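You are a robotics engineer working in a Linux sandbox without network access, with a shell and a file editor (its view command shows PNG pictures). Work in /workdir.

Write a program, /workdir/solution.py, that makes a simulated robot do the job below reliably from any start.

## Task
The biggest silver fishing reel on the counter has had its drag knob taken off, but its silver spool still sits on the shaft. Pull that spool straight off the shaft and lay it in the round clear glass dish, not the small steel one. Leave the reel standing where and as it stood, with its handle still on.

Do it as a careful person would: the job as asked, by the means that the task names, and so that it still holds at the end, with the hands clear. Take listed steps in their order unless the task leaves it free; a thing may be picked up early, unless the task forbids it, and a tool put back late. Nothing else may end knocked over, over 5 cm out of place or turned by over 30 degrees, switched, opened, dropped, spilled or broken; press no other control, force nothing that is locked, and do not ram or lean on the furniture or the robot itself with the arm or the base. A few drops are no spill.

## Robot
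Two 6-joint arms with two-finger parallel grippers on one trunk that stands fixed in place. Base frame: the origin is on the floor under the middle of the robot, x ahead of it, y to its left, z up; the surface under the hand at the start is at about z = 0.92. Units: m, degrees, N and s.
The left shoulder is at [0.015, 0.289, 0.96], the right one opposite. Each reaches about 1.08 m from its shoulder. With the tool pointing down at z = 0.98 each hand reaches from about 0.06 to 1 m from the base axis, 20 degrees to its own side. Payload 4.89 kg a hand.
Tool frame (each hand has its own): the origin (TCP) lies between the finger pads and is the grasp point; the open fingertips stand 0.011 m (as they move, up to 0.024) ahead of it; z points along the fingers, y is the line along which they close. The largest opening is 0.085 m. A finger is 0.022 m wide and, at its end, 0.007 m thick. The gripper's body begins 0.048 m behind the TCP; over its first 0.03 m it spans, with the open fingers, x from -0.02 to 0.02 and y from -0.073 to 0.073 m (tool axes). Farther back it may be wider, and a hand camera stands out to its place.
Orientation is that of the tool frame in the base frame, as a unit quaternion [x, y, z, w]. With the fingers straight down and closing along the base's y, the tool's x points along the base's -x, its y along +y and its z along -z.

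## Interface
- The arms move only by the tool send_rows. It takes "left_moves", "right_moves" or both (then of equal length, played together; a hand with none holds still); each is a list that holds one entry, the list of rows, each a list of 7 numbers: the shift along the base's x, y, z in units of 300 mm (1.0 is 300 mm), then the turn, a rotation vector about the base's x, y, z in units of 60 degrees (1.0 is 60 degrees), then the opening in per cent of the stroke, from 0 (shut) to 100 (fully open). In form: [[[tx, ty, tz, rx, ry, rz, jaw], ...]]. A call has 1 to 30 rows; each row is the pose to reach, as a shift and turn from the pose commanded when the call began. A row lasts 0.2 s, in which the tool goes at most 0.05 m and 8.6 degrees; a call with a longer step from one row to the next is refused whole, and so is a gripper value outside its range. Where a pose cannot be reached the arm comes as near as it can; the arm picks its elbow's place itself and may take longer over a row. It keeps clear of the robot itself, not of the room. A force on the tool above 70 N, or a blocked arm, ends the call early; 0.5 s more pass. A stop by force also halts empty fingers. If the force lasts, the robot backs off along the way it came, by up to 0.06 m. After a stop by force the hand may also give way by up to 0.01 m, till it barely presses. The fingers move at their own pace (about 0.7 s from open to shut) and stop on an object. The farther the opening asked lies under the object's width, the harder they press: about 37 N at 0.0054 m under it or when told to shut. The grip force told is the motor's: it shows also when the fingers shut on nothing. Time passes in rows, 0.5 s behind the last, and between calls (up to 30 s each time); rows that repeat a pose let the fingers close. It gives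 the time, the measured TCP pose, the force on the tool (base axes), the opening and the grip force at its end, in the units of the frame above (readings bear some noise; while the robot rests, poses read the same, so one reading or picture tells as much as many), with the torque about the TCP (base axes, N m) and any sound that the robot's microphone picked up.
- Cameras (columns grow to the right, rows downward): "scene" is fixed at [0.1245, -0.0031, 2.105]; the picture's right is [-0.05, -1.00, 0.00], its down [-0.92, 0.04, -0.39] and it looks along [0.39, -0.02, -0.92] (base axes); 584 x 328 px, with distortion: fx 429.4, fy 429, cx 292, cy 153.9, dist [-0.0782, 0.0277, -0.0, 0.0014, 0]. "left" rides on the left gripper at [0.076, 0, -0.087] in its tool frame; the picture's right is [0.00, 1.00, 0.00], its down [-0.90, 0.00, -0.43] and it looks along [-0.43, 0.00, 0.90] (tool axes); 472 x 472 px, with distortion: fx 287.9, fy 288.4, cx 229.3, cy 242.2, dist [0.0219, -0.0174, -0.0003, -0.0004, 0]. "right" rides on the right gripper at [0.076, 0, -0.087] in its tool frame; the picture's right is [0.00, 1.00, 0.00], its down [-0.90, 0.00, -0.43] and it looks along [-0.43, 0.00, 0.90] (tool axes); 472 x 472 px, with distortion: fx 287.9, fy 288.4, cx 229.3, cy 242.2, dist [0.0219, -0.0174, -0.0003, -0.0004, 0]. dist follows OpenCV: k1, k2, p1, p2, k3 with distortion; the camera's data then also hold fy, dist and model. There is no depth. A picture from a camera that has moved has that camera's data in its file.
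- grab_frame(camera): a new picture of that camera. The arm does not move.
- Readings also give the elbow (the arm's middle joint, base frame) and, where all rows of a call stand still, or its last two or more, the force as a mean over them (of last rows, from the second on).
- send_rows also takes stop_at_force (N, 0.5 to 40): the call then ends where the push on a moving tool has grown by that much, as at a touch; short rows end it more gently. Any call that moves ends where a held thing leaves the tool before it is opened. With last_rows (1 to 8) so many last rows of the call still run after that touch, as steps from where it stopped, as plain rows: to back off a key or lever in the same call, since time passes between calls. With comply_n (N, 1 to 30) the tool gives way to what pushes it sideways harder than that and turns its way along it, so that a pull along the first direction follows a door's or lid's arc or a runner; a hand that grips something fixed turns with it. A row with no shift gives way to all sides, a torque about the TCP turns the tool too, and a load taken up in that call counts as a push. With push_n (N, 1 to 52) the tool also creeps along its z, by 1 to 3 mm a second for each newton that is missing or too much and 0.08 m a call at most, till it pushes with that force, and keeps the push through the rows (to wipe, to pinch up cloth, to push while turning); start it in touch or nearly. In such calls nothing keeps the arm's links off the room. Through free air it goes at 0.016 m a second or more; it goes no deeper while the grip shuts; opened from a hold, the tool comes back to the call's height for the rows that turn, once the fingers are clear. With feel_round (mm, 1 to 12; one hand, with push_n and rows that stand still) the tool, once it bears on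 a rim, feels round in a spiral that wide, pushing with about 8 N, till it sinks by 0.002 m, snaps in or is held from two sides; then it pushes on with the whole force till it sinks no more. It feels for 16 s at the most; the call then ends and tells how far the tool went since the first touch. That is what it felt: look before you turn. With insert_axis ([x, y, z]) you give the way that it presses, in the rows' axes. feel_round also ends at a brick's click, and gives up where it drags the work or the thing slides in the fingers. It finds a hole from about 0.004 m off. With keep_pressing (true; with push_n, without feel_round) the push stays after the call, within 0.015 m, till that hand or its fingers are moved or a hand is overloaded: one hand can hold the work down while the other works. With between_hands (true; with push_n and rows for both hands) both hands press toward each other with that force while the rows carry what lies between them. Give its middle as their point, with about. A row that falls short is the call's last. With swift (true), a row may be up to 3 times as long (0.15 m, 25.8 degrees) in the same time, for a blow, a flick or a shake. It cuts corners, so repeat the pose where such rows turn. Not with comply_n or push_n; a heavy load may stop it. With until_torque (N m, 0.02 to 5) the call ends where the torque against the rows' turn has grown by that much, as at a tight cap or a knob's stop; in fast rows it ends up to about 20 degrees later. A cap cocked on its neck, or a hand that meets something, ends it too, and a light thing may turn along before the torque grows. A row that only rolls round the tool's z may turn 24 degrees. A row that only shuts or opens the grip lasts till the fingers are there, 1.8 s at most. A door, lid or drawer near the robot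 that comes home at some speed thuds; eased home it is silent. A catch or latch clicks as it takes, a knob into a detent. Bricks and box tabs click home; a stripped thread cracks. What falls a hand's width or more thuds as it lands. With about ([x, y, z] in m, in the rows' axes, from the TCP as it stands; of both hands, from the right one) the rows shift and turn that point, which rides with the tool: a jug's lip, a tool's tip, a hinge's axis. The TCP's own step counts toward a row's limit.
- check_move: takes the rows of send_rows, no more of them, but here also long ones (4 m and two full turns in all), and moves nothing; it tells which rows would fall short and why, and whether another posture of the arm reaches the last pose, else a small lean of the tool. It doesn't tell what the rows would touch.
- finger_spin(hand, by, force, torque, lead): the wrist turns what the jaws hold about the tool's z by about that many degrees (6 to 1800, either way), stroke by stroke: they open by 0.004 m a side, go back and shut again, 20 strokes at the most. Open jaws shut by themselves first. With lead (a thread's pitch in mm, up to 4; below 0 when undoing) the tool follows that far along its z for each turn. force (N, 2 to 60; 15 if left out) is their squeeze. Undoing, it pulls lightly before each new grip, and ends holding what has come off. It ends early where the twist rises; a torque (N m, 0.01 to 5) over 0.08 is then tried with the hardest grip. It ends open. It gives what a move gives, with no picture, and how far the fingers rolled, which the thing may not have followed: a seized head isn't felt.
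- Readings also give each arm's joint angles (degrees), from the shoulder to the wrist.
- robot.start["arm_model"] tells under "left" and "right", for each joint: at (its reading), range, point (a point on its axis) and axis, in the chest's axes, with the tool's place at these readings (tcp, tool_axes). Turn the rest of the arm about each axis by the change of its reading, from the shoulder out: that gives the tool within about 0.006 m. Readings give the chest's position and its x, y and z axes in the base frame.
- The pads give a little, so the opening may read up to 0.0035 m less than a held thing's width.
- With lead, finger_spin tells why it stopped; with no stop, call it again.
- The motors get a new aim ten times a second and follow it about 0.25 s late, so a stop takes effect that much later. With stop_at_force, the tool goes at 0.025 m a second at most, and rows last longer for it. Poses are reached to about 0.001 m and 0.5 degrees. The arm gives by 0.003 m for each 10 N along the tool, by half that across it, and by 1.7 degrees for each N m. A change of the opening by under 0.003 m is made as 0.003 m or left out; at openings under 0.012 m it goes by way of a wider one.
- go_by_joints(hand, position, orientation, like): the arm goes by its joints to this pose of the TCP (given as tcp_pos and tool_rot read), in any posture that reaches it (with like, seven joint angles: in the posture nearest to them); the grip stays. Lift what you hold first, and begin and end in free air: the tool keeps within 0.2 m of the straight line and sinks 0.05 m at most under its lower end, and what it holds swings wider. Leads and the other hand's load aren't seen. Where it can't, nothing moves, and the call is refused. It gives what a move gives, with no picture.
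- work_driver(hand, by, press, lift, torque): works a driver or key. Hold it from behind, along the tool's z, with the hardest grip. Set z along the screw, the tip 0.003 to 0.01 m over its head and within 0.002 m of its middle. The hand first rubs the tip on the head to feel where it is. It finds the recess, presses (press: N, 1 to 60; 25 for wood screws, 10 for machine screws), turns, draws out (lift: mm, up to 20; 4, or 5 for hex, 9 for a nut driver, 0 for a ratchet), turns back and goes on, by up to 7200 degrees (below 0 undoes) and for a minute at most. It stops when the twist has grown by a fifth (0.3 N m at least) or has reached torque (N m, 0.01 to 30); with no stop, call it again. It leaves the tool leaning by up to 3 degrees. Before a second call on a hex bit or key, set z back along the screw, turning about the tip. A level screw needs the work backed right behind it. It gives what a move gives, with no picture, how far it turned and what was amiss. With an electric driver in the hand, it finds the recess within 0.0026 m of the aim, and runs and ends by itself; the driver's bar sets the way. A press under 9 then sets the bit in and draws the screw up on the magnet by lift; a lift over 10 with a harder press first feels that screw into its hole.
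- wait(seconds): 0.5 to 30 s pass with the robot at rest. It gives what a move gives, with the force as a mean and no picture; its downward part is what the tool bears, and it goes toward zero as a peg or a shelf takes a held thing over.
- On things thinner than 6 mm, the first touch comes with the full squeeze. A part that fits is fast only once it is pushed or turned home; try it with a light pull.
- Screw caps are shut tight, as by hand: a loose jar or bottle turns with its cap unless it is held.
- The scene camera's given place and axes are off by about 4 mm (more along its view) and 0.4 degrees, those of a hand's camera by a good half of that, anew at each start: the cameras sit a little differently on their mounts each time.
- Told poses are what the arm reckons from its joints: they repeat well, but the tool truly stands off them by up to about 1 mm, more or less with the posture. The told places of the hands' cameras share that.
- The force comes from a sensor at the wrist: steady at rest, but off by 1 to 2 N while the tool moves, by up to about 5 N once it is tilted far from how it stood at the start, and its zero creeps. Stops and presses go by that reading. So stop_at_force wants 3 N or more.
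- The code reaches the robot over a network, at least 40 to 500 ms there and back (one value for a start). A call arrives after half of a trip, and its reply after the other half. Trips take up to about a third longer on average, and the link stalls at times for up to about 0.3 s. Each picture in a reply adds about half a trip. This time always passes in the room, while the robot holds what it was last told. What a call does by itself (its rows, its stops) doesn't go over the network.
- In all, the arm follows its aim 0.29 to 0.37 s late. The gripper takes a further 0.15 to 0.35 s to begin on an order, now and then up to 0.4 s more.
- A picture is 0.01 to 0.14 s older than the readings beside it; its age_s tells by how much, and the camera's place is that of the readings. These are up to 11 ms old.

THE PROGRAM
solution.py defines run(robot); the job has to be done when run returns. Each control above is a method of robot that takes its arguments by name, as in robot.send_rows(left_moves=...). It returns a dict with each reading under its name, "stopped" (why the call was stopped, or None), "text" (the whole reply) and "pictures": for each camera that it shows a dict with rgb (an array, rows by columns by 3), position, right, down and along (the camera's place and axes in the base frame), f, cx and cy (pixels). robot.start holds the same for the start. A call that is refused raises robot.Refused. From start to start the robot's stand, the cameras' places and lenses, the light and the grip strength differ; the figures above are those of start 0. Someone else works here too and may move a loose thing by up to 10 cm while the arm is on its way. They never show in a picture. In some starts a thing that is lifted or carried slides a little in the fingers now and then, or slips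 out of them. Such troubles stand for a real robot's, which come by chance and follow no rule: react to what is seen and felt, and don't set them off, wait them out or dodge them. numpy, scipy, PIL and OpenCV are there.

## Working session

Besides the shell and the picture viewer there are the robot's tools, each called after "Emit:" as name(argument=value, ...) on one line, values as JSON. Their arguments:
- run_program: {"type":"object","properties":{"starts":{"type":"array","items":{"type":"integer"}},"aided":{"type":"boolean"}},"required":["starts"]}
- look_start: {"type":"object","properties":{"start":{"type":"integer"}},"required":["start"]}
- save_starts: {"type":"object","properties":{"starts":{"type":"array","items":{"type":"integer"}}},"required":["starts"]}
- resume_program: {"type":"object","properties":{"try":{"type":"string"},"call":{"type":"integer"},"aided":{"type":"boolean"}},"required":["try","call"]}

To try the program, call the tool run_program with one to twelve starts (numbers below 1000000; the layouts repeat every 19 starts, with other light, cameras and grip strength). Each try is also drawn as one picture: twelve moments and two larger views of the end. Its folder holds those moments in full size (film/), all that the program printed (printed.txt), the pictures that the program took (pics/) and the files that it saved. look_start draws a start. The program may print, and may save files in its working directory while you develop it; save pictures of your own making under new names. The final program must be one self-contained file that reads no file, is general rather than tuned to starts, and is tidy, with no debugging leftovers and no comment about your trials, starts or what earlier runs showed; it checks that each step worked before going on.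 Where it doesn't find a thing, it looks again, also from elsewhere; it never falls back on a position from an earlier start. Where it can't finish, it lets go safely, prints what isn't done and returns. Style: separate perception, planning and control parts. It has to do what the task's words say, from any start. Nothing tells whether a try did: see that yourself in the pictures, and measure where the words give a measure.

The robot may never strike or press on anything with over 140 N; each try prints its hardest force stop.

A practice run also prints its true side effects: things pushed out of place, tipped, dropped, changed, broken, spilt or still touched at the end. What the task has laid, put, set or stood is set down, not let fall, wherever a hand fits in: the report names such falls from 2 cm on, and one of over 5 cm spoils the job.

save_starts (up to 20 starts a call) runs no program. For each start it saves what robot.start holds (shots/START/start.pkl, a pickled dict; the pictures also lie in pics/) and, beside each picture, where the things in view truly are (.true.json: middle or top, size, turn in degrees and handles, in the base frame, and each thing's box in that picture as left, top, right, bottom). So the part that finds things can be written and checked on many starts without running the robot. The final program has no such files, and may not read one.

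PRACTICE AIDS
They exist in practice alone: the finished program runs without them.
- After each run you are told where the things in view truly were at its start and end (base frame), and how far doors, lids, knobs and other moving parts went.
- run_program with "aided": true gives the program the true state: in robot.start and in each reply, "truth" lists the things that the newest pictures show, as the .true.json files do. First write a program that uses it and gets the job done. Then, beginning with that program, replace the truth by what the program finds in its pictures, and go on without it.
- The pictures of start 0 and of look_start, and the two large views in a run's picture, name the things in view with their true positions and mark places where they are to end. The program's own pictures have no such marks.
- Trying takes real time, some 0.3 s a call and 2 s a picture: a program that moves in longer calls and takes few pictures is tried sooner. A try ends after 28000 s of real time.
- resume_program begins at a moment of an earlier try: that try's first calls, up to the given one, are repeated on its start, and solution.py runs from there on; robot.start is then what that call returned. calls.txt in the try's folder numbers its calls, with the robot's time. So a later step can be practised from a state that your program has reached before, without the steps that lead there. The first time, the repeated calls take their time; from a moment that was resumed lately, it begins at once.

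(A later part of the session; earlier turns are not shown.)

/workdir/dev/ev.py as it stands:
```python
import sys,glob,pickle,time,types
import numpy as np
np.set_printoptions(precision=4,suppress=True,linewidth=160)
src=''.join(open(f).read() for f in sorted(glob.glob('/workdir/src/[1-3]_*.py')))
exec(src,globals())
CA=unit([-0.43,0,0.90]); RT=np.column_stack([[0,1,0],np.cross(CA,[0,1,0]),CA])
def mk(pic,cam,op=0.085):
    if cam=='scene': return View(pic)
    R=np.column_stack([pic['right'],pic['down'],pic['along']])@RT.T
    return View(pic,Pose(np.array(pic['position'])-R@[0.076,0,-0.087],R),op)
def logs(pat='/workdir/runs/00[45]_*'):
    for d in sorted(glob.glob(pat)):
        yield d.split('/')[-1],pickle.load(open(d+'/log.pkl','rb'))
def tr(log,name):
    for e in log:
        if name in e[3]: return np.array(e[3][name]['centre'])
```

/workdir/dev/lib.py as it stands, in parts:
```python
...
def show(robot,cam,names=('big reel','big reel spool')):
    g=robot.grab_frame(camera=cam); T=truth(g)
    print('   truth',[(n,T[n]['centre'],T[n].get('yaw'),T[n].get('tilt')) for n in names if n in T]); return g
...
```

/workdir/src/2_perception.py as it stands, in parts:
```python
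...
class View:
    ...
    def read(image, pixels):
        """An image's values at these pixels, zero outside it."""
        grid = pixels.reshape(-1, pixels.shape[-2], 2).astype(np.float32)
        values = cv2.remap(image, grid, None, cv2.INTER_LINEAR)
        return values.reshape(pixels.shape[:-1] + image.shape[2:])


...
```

Emit:
run_program(starts=[100,101,102,103,104,105,106,107,108,109,110,111], aided=true)

```text
start 100: the program ran to its end; ended at 80 s after 43 calls; force stops 0; side effects: none; picture: runs/013_start100/film.png
truly, at the start (base frame, m): big reel middle [0.646, 0.075, 0.988], turned -90.0 degrees; glass parts dish middle [0.555, -0.083, 0.93], turned -90.0 degrees; big reel bail middle [0.67, 0.081, 1.039], turned to -0.0 degrees (shut 0.0, open 140.0); big reel spool middle [0.688, 0.075, 1.033], turned -90.0 degrees
truly, at the end (base frame, m): big reel middle [0.646, 0.075, 0.988], turned -90.0 degrees; big reel bail middle [0.67, 0.081, 1.039], turned to -0.0 degrees (shut 0.0, open 140.0); big reel rotor middle [0.688, 0.075, 1.007], turned to -4.3 degrees (shut 0.0, open 360.0); big reel screw cap middle [0.682, 0.057, 0.957], turned 0.0 degrees; big reel handle middle [0.712, 0.098, 0.964], turned 180.0 degrees; big reel handle grip middle [0.74, 0.153, 0.97], turned to 1.5 degrees (shut 0.0, open 360.0); big reel spool middle [0.558, -0.082, 0.947], turned -85.0 degrees; glass parts dish middle [0.555, -0.083, 0.93], turned -90.0 degrees; crumpled tissue middle [0.88, 0.156, 0.928]; twisted tissue middle [0.903, -0.021, 0.928]; stripped reel drag knob middle [0.887, 0.201, 0.927], turned -55.0 degrees; small reel bail middle [0.977, 0.015, 1.01], turned to -0.0 degrees (shut 0.0, open 140.0);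 small reel drag knob middle [0.991, 0.03, 1.022], turned -129.0 degrees; small reel spool middle [0.993, 0.017, 1.004], turned -129.0 degrees; spool washer middle [0.899, 0.226, 0.92], turned -90.0 degrees; small reel rotor middle [0.994, 0.005, 0.986], turned to -1.1 degrees (shut 0.0, open 360.0)
truly, parts that move: big reel bail turns from 0 (shut) to 140 (open) degrees: -0 at the start, -0 to -0 on the way, -0 at the end; big reel rotor turns from 0 (shut) to 360 (open) degrees: -4.5 at the start, -4.5 to -4.3 on the way, -4.3 at the end; big reel handle grip turns from 0 (shut) to 360 (open) degrees: 1.5 at the start, 1.5 to 1.5 on the way, 1.5 at the end; small reel bail turns from 0 (shut) to 140 (open) degrees: -0 at the start, -0 to -0 on the way, -0 at the end; small reel rotor turns from 0 (shut) to 360 (open) degrees: -1.1 at the start, -1.1 to -1.1 on the way, -1.1 at the end; stripped reel bail turns from 0 (shut) to 140 (open) degrees: -0 at the start, -0 to -0 on the way, -0 at the end
Done: the spool is in the glass dish and the reel stands as it stood.

start 101: the program ran to its end; ended at 71 s after 51 calls; force stops 0; side effects: none; picture: runs/013_start101/film.png
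truly, at the start (base frame, m): big reel middle [0.646, 0.025, 0.988], turned -90.0 degrees; glass parts dish middle [0.555, -0.133, 0.93], turned -90.0 degrees; big reel bail middle [0.67, 0.031, 1.039], turned to -0.0 degrees (shut 0.0, open 140.0); big reel spool middle [0.688, 0.025, 1.033], turned -90.0 degrees; big reel rotor middle [0.688, 0.025, 1.007], turned to -4.5 degrees (shut 0.0, open 360.0)
truly, at the end (base frame, m): big reel middle [0.646, 0.025, 0.988], turned -90.0 degrees; big reel spool middle [0.37, -0.335, 0.943], turned -100.0 degrees; glass parts dish middle [0.555, -0.133, 0.93], turned -90.0 degrees; brass shim washer middle [0.666, -0.404, 0.924], turned -90.0 degrees; steel washer dish middle [0.68, -0.4, 0.927], turned -90.0 degrees; brass shim washer middle [0.686, -0.386, 0.924], turned -90.0 degrees; brass shim washer middle [0.692, -0.412, 0.924], turned -90.0 degrees; toothbrush middle [0.66, -0.63, 0.928], turned -93.0 degrees; reel oil bottle cap middle [0.81, -0.54, 1.018], turned -90.0 degrees; cross screwdriver middle [0.73, -0.63, 0.932], turned -86.0 degrees; reel oil bottle middle [0.81, -0.54, 0.971], turned -90.0 degrees
truly, parts that move: big reel bail turns from 0 (shut) to 140 (open) degrees: -0 at the start, -0 to -0 on the way, -0 at the end; big reel rotor turns from 0 (shut) to 360 (open) degrees: -4.5 at the start, -4.5 to -4.3 on the way, -4.3 at the end; big reel handle grip turns from 0 (shut) to 360 (open) degrees: 1.5 at the start, 1.5 to 1.5 on the way, 1.5 at the end; small reel bail turns from 0 (shut) to 140 (open) degrees: -0 at the start, -0 to -0 on the way, -0 at the end; small reel rotor turns from 0 (shut) to 360 (open) degrees: -1.1 at the start, -1.1 to -1.1 on the way, -1.1 at the end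; stripped reel bail turns from 0 (shut) to 140 (open) degrees: -0 at the start, -0 to -0 on the way, -0 at the end
Not done, the spool has not been laid in the dish: the spool could not be set down in the dish.

start 102: the program ran to its end; ended at 81 s after 45 calls; force stops 0; side effects: none; picture: runs/013_start102/film.png
truly, at the start (base frame, m): big reel middle [0.696, 0.075, 0.988], turned -90.0 degrees; glass parts dish middle [0.605, -0.083, 0.93], turned -90.0 degrees; big reel drag knob middle [0.615, 0.35, 0.929], turned -90.0 degrees; big reel bail middle [0.72, 0.081, 1.039], turned to -0.0 degrees (shut 0.0, open 140.0); brass shim washer middle [0.716, -0.354, 0.924], turned -90.0 degrees; brass shim washer middle [0.736, -0.336, 0.924], turned -90.0 degrees; steel washer dish middle [0.73, -0.35, 0.927], turned -90.0 degrees; big reel spool middle [0.738, 0.075, 1.033], turned -90.0 degrees; brass shim washer middle [0.742, -0.362, 0.924], turned -90.0 degrees; big reel rotor middle [0.738, 0.075, 1.007], turned to -4.5 degrees (shut 0.0, open 360.0); big reel handle middle [0.762, 0.098, 0.964], turned 180.0 degrees; big reel handle grip middle [0.79, 0.153, 0.97], turned to 1.5 degrees (shut 0.0, open 360.0); big reel screw cap middle [0.732, 0.057, 0.957], turned -1.0 degrees
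truly, at the end (base frame, m): big reel middle [0.696, 0.075, 0.988], turned -90.0 degrees; big reel bail middle [0.72, 0.081, 1.039], turned to -0.0 degrees (shut 0.0, open 140.0); big reel rotor middle [0.739, 0.075, 1.007], turned to -4.4 degrees (shut 0.0, open 360.0); big reel screw cap middle [0.733, 0.057, 0.957], turned 0.0 degrees; big reel handle middle [0.762, 0.098, 0.964], turned 180.0 degrees; big reel handle grip middle [0.79, 0.153, 0.97], turned to 1.5 degrees (shut 0.0, open 360.0); big reel spool middle [0.602, -0.083, 0.947], turned -90.0 degrees; glass parts dish middle [0.605, -0.083, 0.93], turned -90.0 degrees; crumpled tissue middle [0.93, 0.156, 0.928]; twisted tissue middle [0.953, -0.021, 0.928]; stripped reel drag knob middle [0.937, 0.2, 0.927], turned -55.0 degrees; small reel bail middle [1.027, 0.015, 1.01], turned to -0.0 degrees (shut 0.0, open 140.0); small reel drag knob middle [1.041, 0.03, 1.022], turned -129.0 degrees; small reel spool middle [1.043, 0.017, 1.004], turned -129.0 degrees; spool washer middle [0.949, 0.226, 0.92], turned -90.0 degrees; small reel rotor middle [1.044, 0.004, 0.986], turned to -1.1 degrees (shut 0.0, open 360.0)
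truly, parts that move: big reel bail turns from 0 (shut) to 140 (open) degrees: -0 at the start, -0 to -0 on the way, -0 at the end; big reel rotor turns from 0 (shut) to 360 (open) degrees: -4.5 at the start, -4.5 to -4.4 on the way, -4.4 at the end; big reel handle grip turns from 0 (shut) to 360 (open) degrees: 1.5 at the start, 1.5 to 1.5 on the way, 1.5 at the end; small reel bail turns from 0 (shut) to 140 (open) degrees: -0 at the start, -0 to -0 on the way, -0 at the end; small reel rotor turns from 0 (shut) to 360 (open) degrees: -1.1 at the start, -1.1 to -1.1 on the way, -1.1 at the end; stripped reel bail turns from 0 (shut) to 140 (open) degrees: -0 at the start, -0 to -0 on the way, -0 at the end
Done: the spool is in the glass dish and the reel stands as it stood.

start 103: the program ran to its end; ended at 159 s after 71 calls; force stops 0; side effects: reel big tipped; reel big was pushed out of place; picture: runs/013_start103/film.png
truly, at the start (base frame, m): big reel middle [0.646, 0.075, 0.988], turned -90.0 degrees; big reel bail middle [0.67, 0.081, 1.039], turned to -0.0 degrees (shut 0.0, open 140.0); big reel spool middle [0.688, 0.075, 1.033], turned -90.0 degrees; big reel rotor middle [0.688, 0.075, 1.007], turned to -4.5 degrees (shut 0.0, open 360.0); glass parts dish middle [0.555, -0.083, 0.93], turned -90.0 degrees; big reel handle middle [0.712, 0.098, 0.964], turned 180.0 degrees; big reel drag knob middle [0.565, 0.35, 0.929], turned -90.0 degrees; big reel handle grip middle [0.74, 0.153, 0.97], turned to 1.5 degrees (shut 0.0, open 360.0); big reel screw cap middle [0.682, 0.057, 0.957], turned -1.0 degrees; brass shim washer middle [0.666, -0.354, 0.924], turned -90.0 degrees; brass shim washer middle [0.686,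 -0.336, 0.924], turned -90.0 degrees; steel washer dish middle [0.68, -0.35, 0.927], turned -90.0 degrees; brass shim washer middle [0.692, -0.362, 0.924], turned -90.0 degrees; crumpled tissue middle [0.88, 0.156, 0.928]; reel oil bottle cap middle [0.81, -0.49, 1.018], turned -90.0 degrees; stripped reel drag knob middle [0.887, 0.2, 0.927], turned -55.0 degrees
truly, at the end (base frame, m): big reel middle [0.604, 0.111, 0.964], turned -95.0 degrees; big reel rotor middle [0.636, 0.131, 0.991], turned to -7.6 degrees (shut 0.0, open 360.0); big reel anti-reverse switch middle [0.675, 0.109, 0.973], turned to 0.0 degrees (shut 0.0, open 50.0); big reel screw cap middle [0.648, 0.086, 0.965], turned -56.0 degrees; big reel bail middle [0.607, 0.15, 1.004], turned to -0.0 degrees (shut 0.0, open 140.0); big reel handle middle [0.675, 0.127, 0.955], turned 137.0 degrees; big reel handle grip middle [0.702, 0.18, 0.934], turned to 31.5 degrees (shut 0.0, open 360.0); big reel spool middle [0.557, -0.081, 0.947], turned -86.0 degrees; glass parts dish middle [0.555, -0.083, 0.93], turned -90.0 degrees; crumpled tissue middle [0.88, 0.156, 0.928]; twisted tissue middle [0.903, -0.021, 0.928]; small reel bail middle [0.977, 0.015, 1.01], turned to -0.0 degrees (shut 0.0, open 140.0); stripped reel drag knob middle [0.887, 0.2, 0.927], turned -55.0 degrees; small reel drag knob middle [0.991, 0.03, 1.022], turned -129.0 degrees; small reel spool middle [0.993, 0.017, 1.004], turned -129.0 degrees; spool washer middle [0.899, 0.226, 0.92], turned -90.0 degrees
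truly, parts that move: big reel bail turns from 0 (shut) to 140 (open) degrees: -0 at the start, -0 to -0 on the way, -0 at the end; big reel rotor turns from 0 (shut) to 360 (open) degrees: -4.5 at the start, -7.6 to -3.9 on the way, -7.6 at the end; big reel handle grip turns from 0 (shut) to 360 (open) degrees: 1.5 at the start, 1.5 to 32.2 on the way, 31.5 at the end; small reel bail turns from 0 (shut) to 140 (open) degrees: -0 at the start, -0 to -0 on the way, -0 at the end; small reel rotor turns from 0 (shut) to 360 (open) degrees: -1.1 at the start, -1.1 to -1.1 on the way, -1.1 at the end; stripped reel bail turns from 0 (shut) to 140 (open) degrees: -0 at the start, -0 to -0 on the way, -0 at the end; big reel handle drive turns from 0 (shut) to 360 (open) degrees: -0.9 at the start, -0.9 to -0.9 on the way, -0.9 at the end; big reel anti-reverse switch turns from 0 (shut) to 50 (open) degrees: 0 at the start, 0 to 0 on the way, 0 at the end
Looking again: the spool is not where it was.
Looking again: the spool is not where it was.
The spool is in the dish, but the reel does not show where and as it stood.

start 104: the program ran to its end; ended at 85 s after 45 calls; force stops 0; side effects: none; picture: runs/013_start104/film.png
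truly, at the start (base frame, m): big reel middle [0.646, 0.025, 0.988], turned -90.0 degrees; glass parts dish middle [0.555, -0.133, 0.93], turned -90.0 degrees; big reel bail middle [0.67, 0.031, 1.039], turned to -0.0 degrees (shut 0.0, open 140.0); big reel spool middle [0.688, 0.025, 1.033], turned -90.0 degrees; big reel rotor middle [0.688, 0.025, 1.007], turned to -4.5 degrees (shut 0.0, open 360.0); brass shim washer middle [0.666, -0.404, 0.924], turned -90.0 degrees; steel washer dish middle [0.68, -0.4, 0.927], turned -90.0 degrees; big reel screw cap middle [0.682, 0.007, 0.957], turned -1.0 degrees; big reel handle middle [0.712, 0.048, 0.964], turned 180.0 degrees; big reel drag knob middle [0.565, 0.3, 0.929], turned -90.0 degrees
truly, at the end (base frame, m): big reel middle [0.646, 0.025, 0.988], turned -90.0 degrees; big reel bail middle [0.67, 0.031, 1.039], turned to -0.0 degrees (shut 0.0, open 140.0); big reel rotor middle [0.688, 0.025, 1.007], turned to -4.3 degrees (shut 0.0, open 360.0); big reel screw cap middle [0.682, 0.007, 0.957], turned 0.0 degrees; big reel handle middle [0.712, 0.048, 0.964], turned 180.0 degrees; big reel handle grip middle [0.739, 0.103, 0.97], turned to 1.5 degrees (shut 0.0, open 360.0); big reel spool middle [0.552, -0.132, 0.947], turned -90.0 degrees; glass parts dish middle [0.555, -0.133, 0.93], turned -90.0 degrees; crumpled tissue middle [0.88, 0.106, 0.928]; twisted tissue middle [0.903, -0.071, 0.928]; stripped reel drag knob middle [0.887, 0.15, 0.927], turned -55.0 degrees; small reel bail middle [0.977, -0.035, 1.01], turned to -0.0 degrees (shut 0.0, open 140.0); small reel drag knob middle [0.991, -0.02, 1.022], turned -129.0 degrees; small reel spool middle [0.993, -0.033, 1.004], turned -129.0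 degrees; spool washer middle [0.899, 0.176, 0.92], turned -90.0 degrees; small reel rotor middle [0.994, -0.046, 0.986], turned to -1.1 degrees (shut 0.0, open 360.0)
truly, parts that move: big reel bail turns from 0 (shut) to 140 (open) degrees: -0 at the start, -0 to -0 on the way, -0 at the end; big reel rotor turns from 0 (shut) to 360 (open) degrees: -4.5 at the start, -4.5 to -4.3 on the way, -4.3 at the end; big reel handle grip turns from 0 (shut) to 360 (open) degrees: 1.5 at the start, 1.5 to 1.5 on the way, 1.5 at the end; small reel bail turns from 0 (shut) to 140 (open) degrees: -0 at the start, -0 to -0 on the way, -0 at the end; small reel rotor turns from 0 (shut) to 360 (open) degrees: -1.1 at the start, -1.1 to -1.1 on the way, -1.1 at the end; stripped reel bail turns from 0 (shut) to 140 (open) degrees: -0 at the start, -0 to -0 on the way, -0 at the end
Done: the spool is in the glass dish and the reel stands as it stood.

start 105: the program ran to its end; ended at 97 s after 44 calls; force stops 0; side effects: none; picture: runs/013_start105/film.png
truly, at the start (base frame, m): big reel middle [0.696, 0.075, 0.988], turned -90.0 degrees; big reel bail middle [0.72, 0.081, 1.039], turned to -0.0 degrees (shut 0.0, open 140.0); big reel spool middle [0.738, 0.075, 1.033], turned -90.0 degrees; big reel drag knob middle [0.615, 0.35, 0.929], turned -90.0 degrees; big reel rotor middle [0.738, 0.075, 1.007], turned to -4.5 degrees (shut 0.0, open 360.0); glass parts dish middle [0.605, -0.083, 0.93], turned -90.0 degrees; big reel handle middle [0.762, 0.098, 0.964], turned 180.0 degrees
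truly, at the end (base frame, m): big reel middle [0.696, 0.075, 0.988], turned -90.0 degrees; big reel bail middle [0.72, 0.081, 1.039], turned to -0.0 degrees (shut 0.0, open 140.0); big reel rotor middle [0.738, 0.075, 1.007], turned to -4.3 degrees (shut 0.0, open 360.0); big reel screw cap middle [0.732, 0.057, 0.957], turned 0.0 degrees; big reel handle middle [0.762, 0.098, 0.964], turned 180.0 degrees; big reel handle grip middle [0.789, 0.153, 0.97], turned to 1.5 degrees (shut 0.0, open 360.0); big reel spool middle [0.604, -0.08, 0.947], turned -83.0 degrees; glass parts dish middle [0.605, -0.082, 0.93], turned -90.0 degrees; crumpled tissue middle [0.93, 0.156, 0.928]; twisted tissue middle [0.953, -0.021, 0.928]; stripped reel drag knob middle [0.937, 0.201, 0.927], turned -55.0 degrees; small reel bail middle [1.027, 0.015, 1.01], turned to -0.0 degrees (shut 0.0, open 140.0); small reel drag knob middle [1.041, 0.03, 1.022], turned -129.0 degrees; small reel spool middle [1.043, 0.017, 1.004], turned -129.0 degrees; spool washer middle [0.949, 0.226, 0.92], turned -90.0 degrees; small reel rotor middle [1.044, 0.005, 0.986], turned to -1.1 degrees (shut 0.0, open 360.0)
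truly, parts that move: big reel bail turns from 0 (shut) to 140 (open) degrees: -0 at the start, -0 to -0 on the way, -0 at the end; big reel rotor turns from 0 (shut) to 360 (open) degrees: -4.5 at the start, -4.5 to -4.3 on the way, -4.3 at the end; big reel handle grip turns from 0 (shut) to 360 (open) degrees: 1.5 at the start, 1.5 to 1.5 on the way, 1.5 at the end; small reel bail turns from 0 (shut) to 140 (open) degrees: -0 at the start, -0 to -0 on the way, -0 at the end; small reel rotor turns from 0 (shut) to 360 (open) degrees: -1.1 at the start, -1.1 to -1.1 on the way, -1.1 at the end; stripped reel bail turns from 0 (shut) to 140 (open) degrees: -0 at the start, -0 to -0 on the way, -0 at the end
Done: the spool is in the glass dish and the reel stands as it stood.

start 106: the program ran to its end; ended at 80 s after 43 calls; force stops 0; side effects: none; picture: runs/013_start106/film.png
truly, at the start (base frame, m): big reel middle [0.646, 0.075, 0.988], turned -90.0 degrees; big reel bail middle [0.67, 0.081, 1.039], turned to -0.0 degrees (shut 0.0, open 140.0); big reel drag knob middle [0.565, 0.35, 0.929], turned -90.0 degrees; big reel spool middle [0.688, 0.075, 1.033], turned -90.0 degrees; big reel rotor middle [0.688, 0.075, 1.007], turned to -4.5 degrees (shut 0.0, open 360.0); glass parts dish middle [0.555, -0.083, 0.93], turned -90.0 degrees; big reel handle middle [0.712, 0.098, 0.964], turned 180.0 degrees; big reel screw cap middle [0.682, 0.057, 0.957], turned -1.0 degrees; big reel handle grip middle [0.74, 0.153, 0.97], turned to 1.5 degrees (shut 0.0, open 360.0)
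truly, at the end (base frame, m): big reel middle [0.646, 0.075, 0.988], turned -90.0 degrees; big reel bail middle [0.67, 0.081, 1.039], turned to -0.0 degrees (shut 0.0, open 140.0); big reel rotor middle [0.688, 0.075, 1.007], turned to -4.4 degrees (shut 0.0, open 360.0); big reel screw cap middle [0.682, 0.057, 0.957], turned 0.0 degrees; big reel handle middle [0.712, 0.098, 0.964], turned 180.0 degrees; big reel handle grip middle [0.739, 0.153, 0.97], turned to 1.5 degrees (shut 0.0, open 360.0); big reel spool middle [0.556, -0.084, 0.947], turned -90.0 degrees; glass parts dish middle [0.555, -0.083, 0.93], turned -90.0 degrees; crumpled tissue middle [0.88, 0.156, 0.928]; twisted tissue middle [0.903, -0.021, 0.928]; small reel bail middle [0.977, 0.015, 1.01], turned to -0.0 degrees (shut 0.0, open 140.0); stripped reel drag knob middle [0.887, 0.201, 0.927], turned -55.0 degrees; small reel drag knob middle [0.991, 0.03, 1.022], turned -129.0 degrees; small reel spool middle [0.993, 0.017, 1.004], turned -129.0 degrees; spool washer middle [0.899, 0.226, 0.92], turned -90.0 degrees; small reel rotor middle [0.994, 0.005, 0.986], turned to -1.1 degrees (shut 0.0, open 360.0)
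truly, parts that move: big reel bail turns from 0 (shut) to 140 (open) degrees: -0 at the start, -0 to -0 on the way, -0 at the end; big reel rotor turns from 0 (shut) to 360 (open) degrees: -4.5 at the start, -4.5 to -4.4 on the way, -4.4 at the end; big reel handle grip turns from 0 (shut) to 360 (open) degrees: 1.5 at the start, 1.5 to 1.5 on the way, 1.5 at the end; small reel bail turns from 0 (shut) to 140 (open) degrees: -0 at the start, -0 to -0 on the way, -0 at the end; small reel rotor turns from 0 (shut) to 360 (open) degrees: -1.1 at the start, -1.1 to -1.1 on the way, -1.1 at the end; stripped reel bail turns from 0 (shut) to 140 (open) degrees: -0 at the start, -0 to -0 on the way, -0 at the end
Done: the spool is in the glass dish and the reel stands as it stood.

start 107: the program ran to its end; ended at 75 s after 43 calls; force stops 0; side effects: none; picture: runs/013_start107/film.png
truly, at the start (base frame, m): big reel middle [0.646, 0.075, 0.988], turned -90.0 degrees; glass parts dish middle [0.555, -0.083, 0.93], turned -90.0 degrees; big reel bail middle [0.67, 0.081, 1.039], turned to -0.0 degrees (shut 0.0, open 140.0); big reel spool middle [0.688, 0.075, 1.033], turned -90.0 degrees; brass shim washer middle [0.666, -0.354, 0.924], turned -90.0 degrees; brass shim washer middle [0.686, -0.336, 0.924], turned -90.0 degrees; steel washer dish middle [0.68, -0.35, 0.927], turned -90.0 degrees; big reel rotor middle [0.688, 0.075, 1.007], turned to -4.5 degrees (shut 0.0, open 360.0); big reel drag knob middle [0.565, 0.35, 0.929], turned -90.0 degrees; big reel screw cap middle [0.682, 0.057, 0.957], turned -1.0 degrees; big reel handle middle [0.712, 0.098, 0.964], turned 180.0 degrees; big reel handle grip middle [0.74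, 0.153, 0.97], turned to 1.5 degrees (shut 0.0, open 360.0); reel oil bottle cap middle [0.81, -0.49, 1.018], turned -90.0 degrees
truly, at the end (base frame, m): big reel middle [0.646, 0.074, 0.988], turned -90.0 degrees; big reel bail middle [0.67, 0.08, 1.039], turned to -0.0 degrees (shut 0.0, open 140.0); big reel rotor middle [0.689, 0.074, 1.007], turned to -4.3 degrees (shut 0.0, open 360.0); big reel screw cap middle [0.683, 0.056, 0.957], turned 0.0 degrees; big reel handle middle [0.712, 0.097, 0.964], turned -180.0 degrees; big reel handle grip middle [0.74, 0.152, 0.97], turned to 1.5 degrees (shut 0.0, open 360.0); big reel spool middle [0.555, -0.082, 0.947], turned -87.0 degrees; glass parts dish middle [0.555, -0.083, 0.93], turned -90.0 degrees; crumpled tissue middle [0.88, 0.156, 0.928]; twisted tissue middle [0.903, -0.021, 0.928]; stripped reel drag knob middle [0.887, 0.2, 0.927], turned -55.0 degrees; small reel bail middle [0.977, 0.015, 1.01], turned to -0.0 degrees (shut 0.0, open 140.0); small reel drag knob middle [0.991, 0.03, 1.022], turned -129.0 degrees; small reel spool middle [0.993, 0.017, 1.004], turned -129.0 degrees; spool washer middle [0.899, 0.226, 0.92], turned -90.0 degrees; small reel rotor middle [0.994, 0.004, 0.986], turned to -1.1 degrees (shut 0.0, open 360.0)
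truly, parts that move: big reel bail turns from 0 (shut) to 140 (open) degrees: -0 at the start, -0 to -0 on the way, -0 at the end; big reel rotor turns from 0 (shut) to 360 (open) degrees: -4.5 at the start, -4.5 to -4.3 on the way, -4.3 at the end; big reel handle grip turns from 0 (shut) to 360 (open) degrees: 1.5 at the start, 1.5 to 1.5 on the way, 1.5 at the end; small reel bail turns from 0 (shut) to 140 (open) degrees: -0 at the start, -0 to -0 on the way, -0 at the end; small reel rotor turns from 0 (shut) to 360 (open) degrees: -1.1 at the start, -1.1 to -1.1 on the way, -1.1 at the end; stripped reel bail turns from 0 (shut) to 140 (open) degrees: -0 at the start, -0 to -0 on the way, -0 at the end
Done: the spool is in the glass dish and the reel stands as it stood.

start 108: the program ran to its end; ended at 203 s after 101 calls; force stops 0; side effects: none; picture: runs/013_start108/film.png
truly, at the start (base frame, m): big reel middle [0.646, 0.075, 0.988], turned -90.0 degrees; big reel bail middle [0.67, 0.081, 1.039], turned to -0.0 degrees (shut 0.0, open 140.0); big reel spool middle [0.688, 0.075, 1.033], turned -90.0 degrees; big reel rotor middle [0.688, 0.075, 1.007], turned to -4.5 degrees (shut 0.0, open 360.0); big reel drag knob middle [0.565, 0.35, 0.929], turned -90.0 degrees; big reel handle middle [0.712, 0.098, 0.964], turned 180.0 degrees; big reel screw cap middle [0.682, 0.057, 0.957], turned -1.0 degrees; big reel handle grip middle [0.74, 0.153, 0.97], turned to 1.5 degrees (shut 0.0, open 360.0); glass parts dish middle [0.555, -0.083, 0.93], turned -90.0 degrees
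truly, at the end (base frame, m): big reel middle [0.646, 0.075, 0.988], turned -90.0 degrees; big reel bail middle [0.67, 0.081, 1.039], turned to -0.0 degrees (shut 0.0, open 140.0); big reel rotor middle [0.688, 0.075, 1.007], turned to -4.4 degrees (shut 0.0, open 360.0); big reel screw cap middle [0.682, 0.057, 0.957], turned 0.0 degrees; big reel handle middle [0.712, 0.098, 0.964], turned 180.0 degrees; big reel handle grip middle [0.74, 0.153, 0.97], turned to 1.5 degrees (shut 0.0, open 360.0); big reel spool middle [0.552, -0.083, 0.947], turned -90.0 degrees; glass parts dish middle [0.555, -0.083, 0.93], turned -90.0 degrees; crumpled tissue middle [0.88, 0.156, 0.928]; twisted tissue middle [0.903, -0.021, 0.928]; stripped reel drag knob middle [0.887, 0.201, 0.927], turned -55.0 degrees; small reel bail middle [0.977, 0.015, 1.01], turned to -0.0 degrees (shut 0.0, open 140.0); small reel drag knob middle [0.991, 0.03, 1.022], turned -129.0 degrees; small reel spool middle [0.993, 0.017, 1.004], turned -129.0 degrees; spool washer middle [0.899, 0.226, 0.92], turned -90.0 degrees; small reel rotor middle [0.994, 0.005, 0.986], turned to -1.1 degrees (shut 0.0, open 360.0)
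truly, parts that move: big reel bail turns from 0 (shut) to 140 (open) degrees: -0 at the start, -0 to -0 on the way, -0 at the end; big reel rotor turns from 0 (shut) to 360 (open) degrees: -4.5 at the start, -4.5 to -4.4 on the way, -4.4 at the end; big reel handle grip turns from 0 (shut) to 360 (open) degrees: 1.5 at the start, 1.5 to 1.5 on the way, 1.5 at the end; small reel bail turns from 0 (shut) to 140 (open) degrees: -0 at the start, -0 to -0 on the way, -0 at the end; small reel rotor turns from 0 (shut) to 360 (open) degrees: -1.1 at the start, -1.1 to -1.1 on the way, -1.1 at the end; stripped reel bail turns from 0 (shut) to 140 (open) degrees: -0 at the start, -0 to -0 on the way, -0 at the end; big reel handle drive turns from 0 (shut) to 360 (open) degrees: -0.9 at the start, -0.9 to -0.9 on the way, -0.9 at the end
Looking again: the spool is not where it was.
Looking again: the spool is not where it was.
Looking again: the spool is not where it was.
Looking again: the spool is not where it was.
Done: the spool is in the glass dish and the reel stands as it stood.

start 109: the program ran to its end; ended at 277 s after 129 calls; force stops 0; side effects: reel big tipped; reel big was pushed out of place; picture: runs/013_start109/film.png
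truly, at the start (base frame, m): big reel middle [0.646, 0.075, 0.988], turned -90.0 degrees; glass parts dish middle [0.555, -0.083, 0.93], turned -90.0 degrees; big reel bail middle [0.67, 0.081, 1.039], turned to -0.0 degrees (shut 0.0, open 140.0); big reel spool middle [0.688, 0.075, 1.033], turned -90.0 degrees; big reel drag knob middle [0.565, 0.35, 0.929], turned -90.0 degrees; big reel rotor middle [0.688, 0.075, 1.007], turned to -4.5 degrees (shut 0.0, open 360.0); big reel handle middle [0.712, 0.098, 0.964], turned 180.0 degrees; steel washer dish middle [0.68, -0.35, 0.927], turned -90.0 degrees; big reel handle grip middle [0.74, 0.153, 0.97], turned to 1.5 degrees (shut 0.0, open 360.0)
truly, at the end (base frame, m): 
truly, parts that move: big reel bail turns from 0 (shut) to 140 (open) degrees: -0 at the start, -0 to -0 on the way, -0 at the end; big reel rotor turns from 0 (shut) to 360 (open) degrees: -4.5 at the start, -4.5 to 127.5 on the way, 127.5 at the end; big reel handle grip turns from 0 (shut) to 360 (open) degrees: 1.5 at the start, -14.3 to 29.7 on the way, 29.7 at the end; small reel bail turns from 0 (shut) to 140 (open) degrees: -0 at the start, -0 to -0 on the way, -0 at the end; small reel rotor turns from 0 (shut) to 360 (open) degrees: -1.1 at the start, -1.1 to -1.1 on the way, -1.1 at the end; stripped reel bail turns from 0 (shut) to 140 (open) degrees: -0 at the start, -0 to -0 on the way, -0 at the end; big reel anti-reverse switch turns from 0 (shut) to 50 (open) degrees: 0 at the start, 0 to 0.1 on the way, 0.1 at the end; stripped reel rotor turns from 0 (shut) to 360 (open) degrees: 0 at the start, 0 to 0 on the way, 0 at the end
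Looking again: the spool slipped out of the fingers.
Looking again: the hand did not get over the spool.
Looking again: the spool is not where it was.
Looking again: the spool is not where it was.
Looking again: the spool is not where it was.
Looking again: the spool is not where it was.
Not done, the spool has not been laid in the dish: no hand can get at the spool.

start 110: the program ran to its end; ended at 86 s after 43 calls; force stops 0; side effects: none; picture: runs/013_start110/film.png
truly, at the start (base frame, m): big reel middle [0.646, 0.075, 0.988], turned -90.0 degrees; big reel bail middle [0.67, 0.081, 1.039], turned to -0.0 degrees (shut 0.0, open 140.0); big reel spool middle [0.688, 0.075, 1.033], turned -90.0 degrees; big reel rotor middle [0.688, 0.075, 1.007], turned to -4.5 degrees (shut 0.0, open 360.0); big reel drag knob middle [0.565, 0.35, 0.929], turned -90.0 degrees; big reel handle middle [0.712, 0.098, 0.964], turned 180.0 degrees; big reel screw cap middle [0.682, 0.057, 0.957], turned -1.0 degrees; glass parts dish middle [0.555, -0.083, 0.93], turned -90.0 degrees; big reel handle grip middle [0.74, 0.153, 0.97], turned to 1.5 degrees (shut 0.0, open 360.0)
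truly, at the end (base frame, m): big reel middle [0.646, 0.075, 0.988], turned -90.0 degrees; big reel bail middle [0.67, 0.081, 1.039], turned to -0.0 degrees (shut 0.0, open 140.0); big reel rotor middle [0.688, 0.075, 1.007], turned to -4.3 degrees (shut 0.0, open 360.0); big reel screw cap middle [0.682, 0.057, 0.957], turned 0.0 degrees; big reel handle middle [0.712, 0.098, 0.964], turned -180.0 degrees; big reel handle grip middle [0.739, 0.153, 0.97], turned to 1.5 degrees (shut 0.0, open 360.0); big reel spool middle [0.555, -0.079, 0.947], turned -90.0 degrees; glass parts dish middle [0.555, -0.082, 0.93], turned -90.0 degrees; crumpled tissue middle [0.88, 0.156, 0.928]; twisted tissue middle [0.903, -0.021, 0.928]; stripped reel drag knob middle [0.887, 0.201, 0.927], turned -55.0 degrees; small reel bail middle [0.977, 0.015, 1.01], turned to -0.0 degrees (shut 0.0, open 140.0); small reel drag knob middle [0.991, 0.03, 1.022], turned -129.0 degrees; small reel spool middle [0.993, 0.017, 1.004], turned -129.0 degrees; spool washer middle [0.899, 0.226, 0.92], turned -90.0 degrees; small reel rotor middle [0.994, 0.005, 0.986], turned to -1.1 degrees (shut 0.0, open 360.0)
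truly, parts that move: big reel bail turns from 0 (shut) to 140 (open) degrees: -0 at the start, -0 to -0 on the way, -0 at the end; big reel rotor turns from 0 (shut) to 360 (open) degrees: -4.5 at the start, -4.5 to -4.3 on the way, -4.3 at the end; big reel handle grip turns from 0 (shut) to 360 (open) degrees: 1.5 at the start, 1.5 to 1.5 on the way, 1.5 at the end; small reel bail turns from 0 (shut) to 140 (open) degrees: -0 at the start, -0 to -0 on the way, -0 at the end; small reel rotor turns from 0 (shut) to 360 (open) degrees: -1.1 at the start, -1.1 to -1.1 on the way, -1.1 at the end; stripped reel bail turns from 0 (shut) to 140 (open) degrees: -0 at the start, -0 to -0 on the way, -0 at the end
Done: the spool is in the glass dish and the reel stands as it stood.

start 111: the program ran to its end; ended at 132 s after 116 calls; force stops 0; side effects: oil bottle tipped; oil bottle was pushed out of place; picture: runs/013_start111/film.png
truly, at the start (base frame, m): big reel middle [0.646, 0.075, 0.988], turned -90.0 degrees; glass parts dish middle [0.555, -0.083, 0.93], turned -90.0 degrees; big reel bail middle [0.67, 0.081, 1.039], turned to -0.0 degrees (shut 0.0, open 140.0); big reel drag knob middle [0.565, 0.35, 0.929], turned -90.0 degrees; big reel spool middle [0.688, 0.075, 1.033], turned -90.0 degrees; big reel rotor middle [0.688, 0.075, 1.007], turned to -4.5 degrees (shut 0.0, open 360.0); brass shim washer middle [0.666, -0.354, 0.924], turned -90.0 degrees; brass shim washer middle [0.686, -0.336, 0.924], turned -90.0 degrees; big reel handle middle [0.712, 0.098, 0.964], turned 180.0 degrees; steel washer dish middle [0.68, -0.35, 0.927], turned -90.0 degrees; big reel handle grip middle [0.74, 0.153, 0.97], turned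 to 1.5 degrees (shut 0.0, open 360.0); brass shim washer middle [0.692, -0.362, 0.924], turned -90.0 degrees; big reel screw cap middle [0.682, 0.057, 0.957], turned -1.0 degrees; reel oil bottle cap middle [0.81, -0.49, 1.018], turned -90.0 degrees
truly, at the end (base frame, m): big reel middle [0.647, 0.074, 0.988], turned -90.0 degrees; big reel spool middle [0.755, -0.582, 0.952], turned -86.0 degrees; grease tub lid middle [0.84, -0.583, 0.951], turned -91.0 degrees; cross screwdriver middle [0.725, -0.58, 0.931], turned -86.0 degrees; grease tub middle [0.84, -0.583, 0.936], turned -91.0 degrees; reel oil bottle middle [0.863, -0.528, 0.939], turned -145.0 degrees; sponge middle [0.81, -0.68, 0.936]; toothbrush middle [0.66, -0.58, 0.928], turned -93.0 degrees; reel oil bottle cap middle [0.89, -0.566, 0.939], turned -145.0 degrees; steel oil cup middle [0.91, -0.67, 0.94], turned -90.0 degrees; ledger cover middle [0.975, -0.476, 0.931], turned to -0.0 degrees (shut 0.0, open 180.0); maroon ledger book middle [0.975, -0.476, 0.925], turned -89.0 degrees; steel washer dish middle [0.68, -0.35, 0.927], turned -90.0 degrees; soap paste tub middle [1.01, -0.67, 0.933], turned -90.0 degrees; price label sheet middle [0.947, -0.318, 0.92], its own corners [[0.837, -0.247, 0.92], [0.842, -0.397, 0.92], [1.057, -0.389, 0.92], [1.052, -0.24, 0.92]], 100% lying open; pink desk tray middle [1.095, -0.545, 0.938], turned -100.0 degrees
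truly, parts that move: big reel bail turns from 0 (shut) to 140 (open) degrees: -0 at the start, -0 to -0 on the way, -0 at the end; big reel rotor turns from 0 (shut) to 360 (open) degrees: -4.5 at the start, -4.5 to -4.2 on the way, -4.2 at the end; big reel handle grip turns from 0 (shut) to 360 (open) degrees: 1.5 at the start, 1.5 to 1.5 on the way, 1.5 at the end; small reel bail turns from 0 (shut) to 140 (open) degrees: -0 at the start, -0 to -0 on the way, -0 at the end; small reel rotor turns from 0 (shut) to 360 (open) degrees: -1.1 at the start, -1.1 to -1.1 on the way, -1.1 at the end; big reel anti-reverse switch turns from 0 (shut) to 50 (open) degrees: 0 at the start, 0 to 0 on the way, 0 at the end; small reel anti-reverse switch turns from 0 (shut) to 50 (open) degrees: 0 at the start, 0 to 0 on the way, 0 at the end; ledger cover turns from 0 (shut) to 180 (open) degrees: -0 at the start, -0 to -0 on the way, -0 at the end
Looking again: the spool slipped out of the fingers.
Not done, the spool has not been laid in the dish: the spool could not be set down in the dish.
```

```bash
cd /workdir
cat > dev/show.sh <<'EOF'
#!/bin/bash
# show.sh RUNDIR FROM TO
sed "s/{'big reel spool': //; s/stopped in row.*got at/stop/; s/ [0-9.]*s$//" $1/trace.txt | cut -c1-130 | uniq | sed -n "${2:-1},${3:-60}p"
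EOF
chmod +x dev/show.sh; for s in 101 111; do echo == $s; grep -n "find_dish\|^>" runs/013_start$s/trace.txt | cut -c1-60 | head -12; done; echo == 103; dev/show.sh runs/013_start103 4 42; echo == 108; dev/show.sh runs/013_start108 4 16; echo == 109; dev/show.sh runs/013_start109 10 24
```

```text
== 101
1:> survey t=0 
3:  find_dish [ 0.558 -0.134  0.94 ] 0.85 1.4s
4:> locate_spool t=4 {'big reel spool': ([0.688, 0.025, 1.03
10:> grip t=18 {'big reel spool': ([0.688, 0.025, 1.033], 0)
14:> lift t=34 {'big reel spool': ([0.688, 0.025, 1.033], 0)
18:> lay_in_dish t=40 {'big reel spool': ([0.687, 0.025, 1.1
21:  find_dish [ 0.482 -0.22   0.94 ] 0.69 0.1s
24:  find_dish [ 0.43  -0.304  0.94 ] 0.61 0.1s
27:  find_dish [ 0.388 -0.312  0.94 ] 0.67 0.1s
30:  find_dish [ 0.37  -0.334  0.94 ] 0.57 0.1s
33:  find_dish [ 0.298 -0.4    0.94 ] 0.66 0.1s
35:> let_go t=59 {'big reel spool': ([0.37, -0.335, 0.984], 
== 111
1:> survey t=0 
3:  find_dish [ 0.786 -0.554  0.94 ] 0.89 1.6s
4:> locate_spool t=3 {'big reel spool': ([0.688, 0.075, 1.03
10:> grip t=17 {'big reel spool': ([0.688, 0.075, 1.033], 0)
14:> lift t=34 {'big reel spool': ([0.688, 0.075, 1.033], 0)
18:> lay_in_dish t=40 {'big reel spool': ([0.689, 0.075, 1.1
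22:> let_go t=44 {'big reel spool': ([0.689, 0.075, 1.101], 
23:> locate_spool t=48 {'big reel spool': ([0.689, 0.075, 1.
27:> grip t=64 {'big reel spool': ([0.794, -0.035, 0.943], 0
63:> lift t=93 {'big reel spool': ([0.794, -0.035, 0.943], 0
66:> lay_in_dish t=98 {'big reel spool': ([0.794, -0.037, 0.
69:  find_dish [ 0.798 -0.578  0.94 ] 0.96 0.1s
== 103
> locate_spool t=4 ([0.688, 0.075, 1.033], 0)}
  find_open_spool Spool([0.688  0.07   1.0265] ax [0. 0. 1.]) 
  fit_recess Spool([0.6847 0.0723 1.0281] ax [ 0.16 -0.04  0.99]) 0.57
  find_bail 2.1468 
  find_stem 3.1329 0.45
> grip t=21 ([0.688, 0.075, 1.033], 0)}
  fit_recess Spool([0.6849 0.0726 1.0278] ax [ 0.16 -0.04  0.99]) 0.65
  fit_recess None 0.81
> let_go t=36 ([0.688, 0.075, 1.033], 0)}
> locate_spool t=42 ([0.688, 0.075, 1.033], 0)}
  find_open_spool Spool([0.6867 0.0703 1.0265] ax [0. 0. 1.]) 
  fit_recess Spool([0.6848 0.0715 1.0284] ax [ 0.14 -0.    0.99]) 0.57
  find_bail 2.1468 
  find_stem 3.1329 0.47
> grip t=52 ([0.688, 0.075, 1.033], 0)}
  fit_recess Spool([0.6852 0.0714 1.0263] ax [0.14 0.   0.99]) 0.71
  fit_recess None 0.82
> let_go t=67 ([0.688, 0.075, 1.033], 0)}
> locate_spool t=73 ([0.688, 0.075, 1.033], 0)}
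  find_open_spool Spool([0.6868 0.0695 1.0265] ax [0. 0. 1.]) 
  fit_recess Spool([0.6849 0.0717 1.0283] ax [ 0.14 -0.    0.99]) 0.55
  find_bail 2.1468 
  find_stem 3.1329 0.45
> grip t=83 ([0.688, 0.075, 1.033], 0)}
  fit_recess Spool([0.6852 0.0718 1.027 ] ax [0.14 0.   0.99]) 0.64
  fit_recess Spool([0.6852 0.072  1.0277] ax [0.14 0.01 0.99]) 0.71
   load -0.12 op 0.0645 [0.686  0.0722 1.0338]
> lift t=104 ([0.688, 0.075, 1.033], 0)}
    ['heard: pop']
   load 0.94 op 0.0579 [0.687  0.0714 1.0393]
  find_slide 0 
> lay_in_dish t=110 ([0.699, 0.075, 1.106], 2)}
  find_slide 0 
  find_dish [ 0.554 -0.088  0.94 ] 0.92
  find_slide 0 
   short left stop [ 0.5525 -0.0844  0.9514] goal [ 0.5521 -0.0844  0.9449] op 0.0576
  find_slide 0 
> let_go t=126 ([0.555, -0.082, 0.951], 5)}
> confirm t=133 ([0.555, -0.082, 0.951], 5)}
== 108
> locate_spool t=4 ([0.688, 0.075, 1.033], 0)}
  find_open_spool Spool([0.688  0.076  1.0265] ax [0. 0. 1.]) 
  fit_recess Spool([0.6855 0.0724 1.0255] ax [0.1  0.05 0.99]) 0.37
  find_bail 2.0420 
  find_stem 3.1154 0.38
> grip t=21 ([0.688, 0.075, 1.033], 0)}
  fit_recess Spool([0.6857 0.0729 1.0253] ax [0.1  0.05 0.99]) 0.48
  fit_recess None 0.90
> let_go t=33 ([0.688, 0.075, 1.033], 0)}
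> locate_spool t=39 ([0.688, 0.075, 1.033], 0)}
  find_open_spool Spool([0.6875 0.0744 1.0265] ax [0. 0. 1.]) 
  fit_recess Spool([0.6848 0.0725 1.0265] ax [0.11 0.05 0.99]) 0.53
  find_bail 2.1468 
== 109
> grip t=18 ([0.688, 0.075, 1.033], 0)}
  fit_recess Spool([0.6885 0.075  1.0296] ax [ 0. -0.  1.]) 0.26
  fit_recess Spool([0.6885 0.075  1.0297] ax [ 0. -0.  1.]) 0.23
   load 0.74 op 0.0643 [0.6892 0.0748 1.0354]
> lift t=35 ([0.688, 0.075, 1.033], 0)}
    ['heard: pop']
   load 1.25 op 0.0576 [0.6889 0.0749 1.0413]
  find_slide 0.0020 
> lay_in_dish t=41 ([0.688, 0.074, 1.102], 0)}
  find_slide 0.0020 
   short left stopped in row 5 (left hand): the held thing left the tool; the commanded pose is now the measured one at [0.7095 0.
    ['heard: thud']
> let_go t=44 ([0.688, 0.074, 1.102], 0)}
> locate_spool t=48 ([0.688, 0.074, 1.102], 0)}
  find_open_spool None 
```

```bash
cd /workdir && python3 - <<'EOF'
exec(open('/workdir/dev/ev.py').read())
L=dict(logs('/workdir/runs/013_start1[01]1'))
rows=[]
for n,idx in (('013_start101',(1,2,9)),('013_start111',(1,2,3))):
    rows.append(np.hstack([np.array(L[n][i][2]['rgb']) for i in idx]))
cv2.imwrite('/tmp/a.png',np.vstack(rows)[...,::-1])
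EOF
```

```text
(no output)
```

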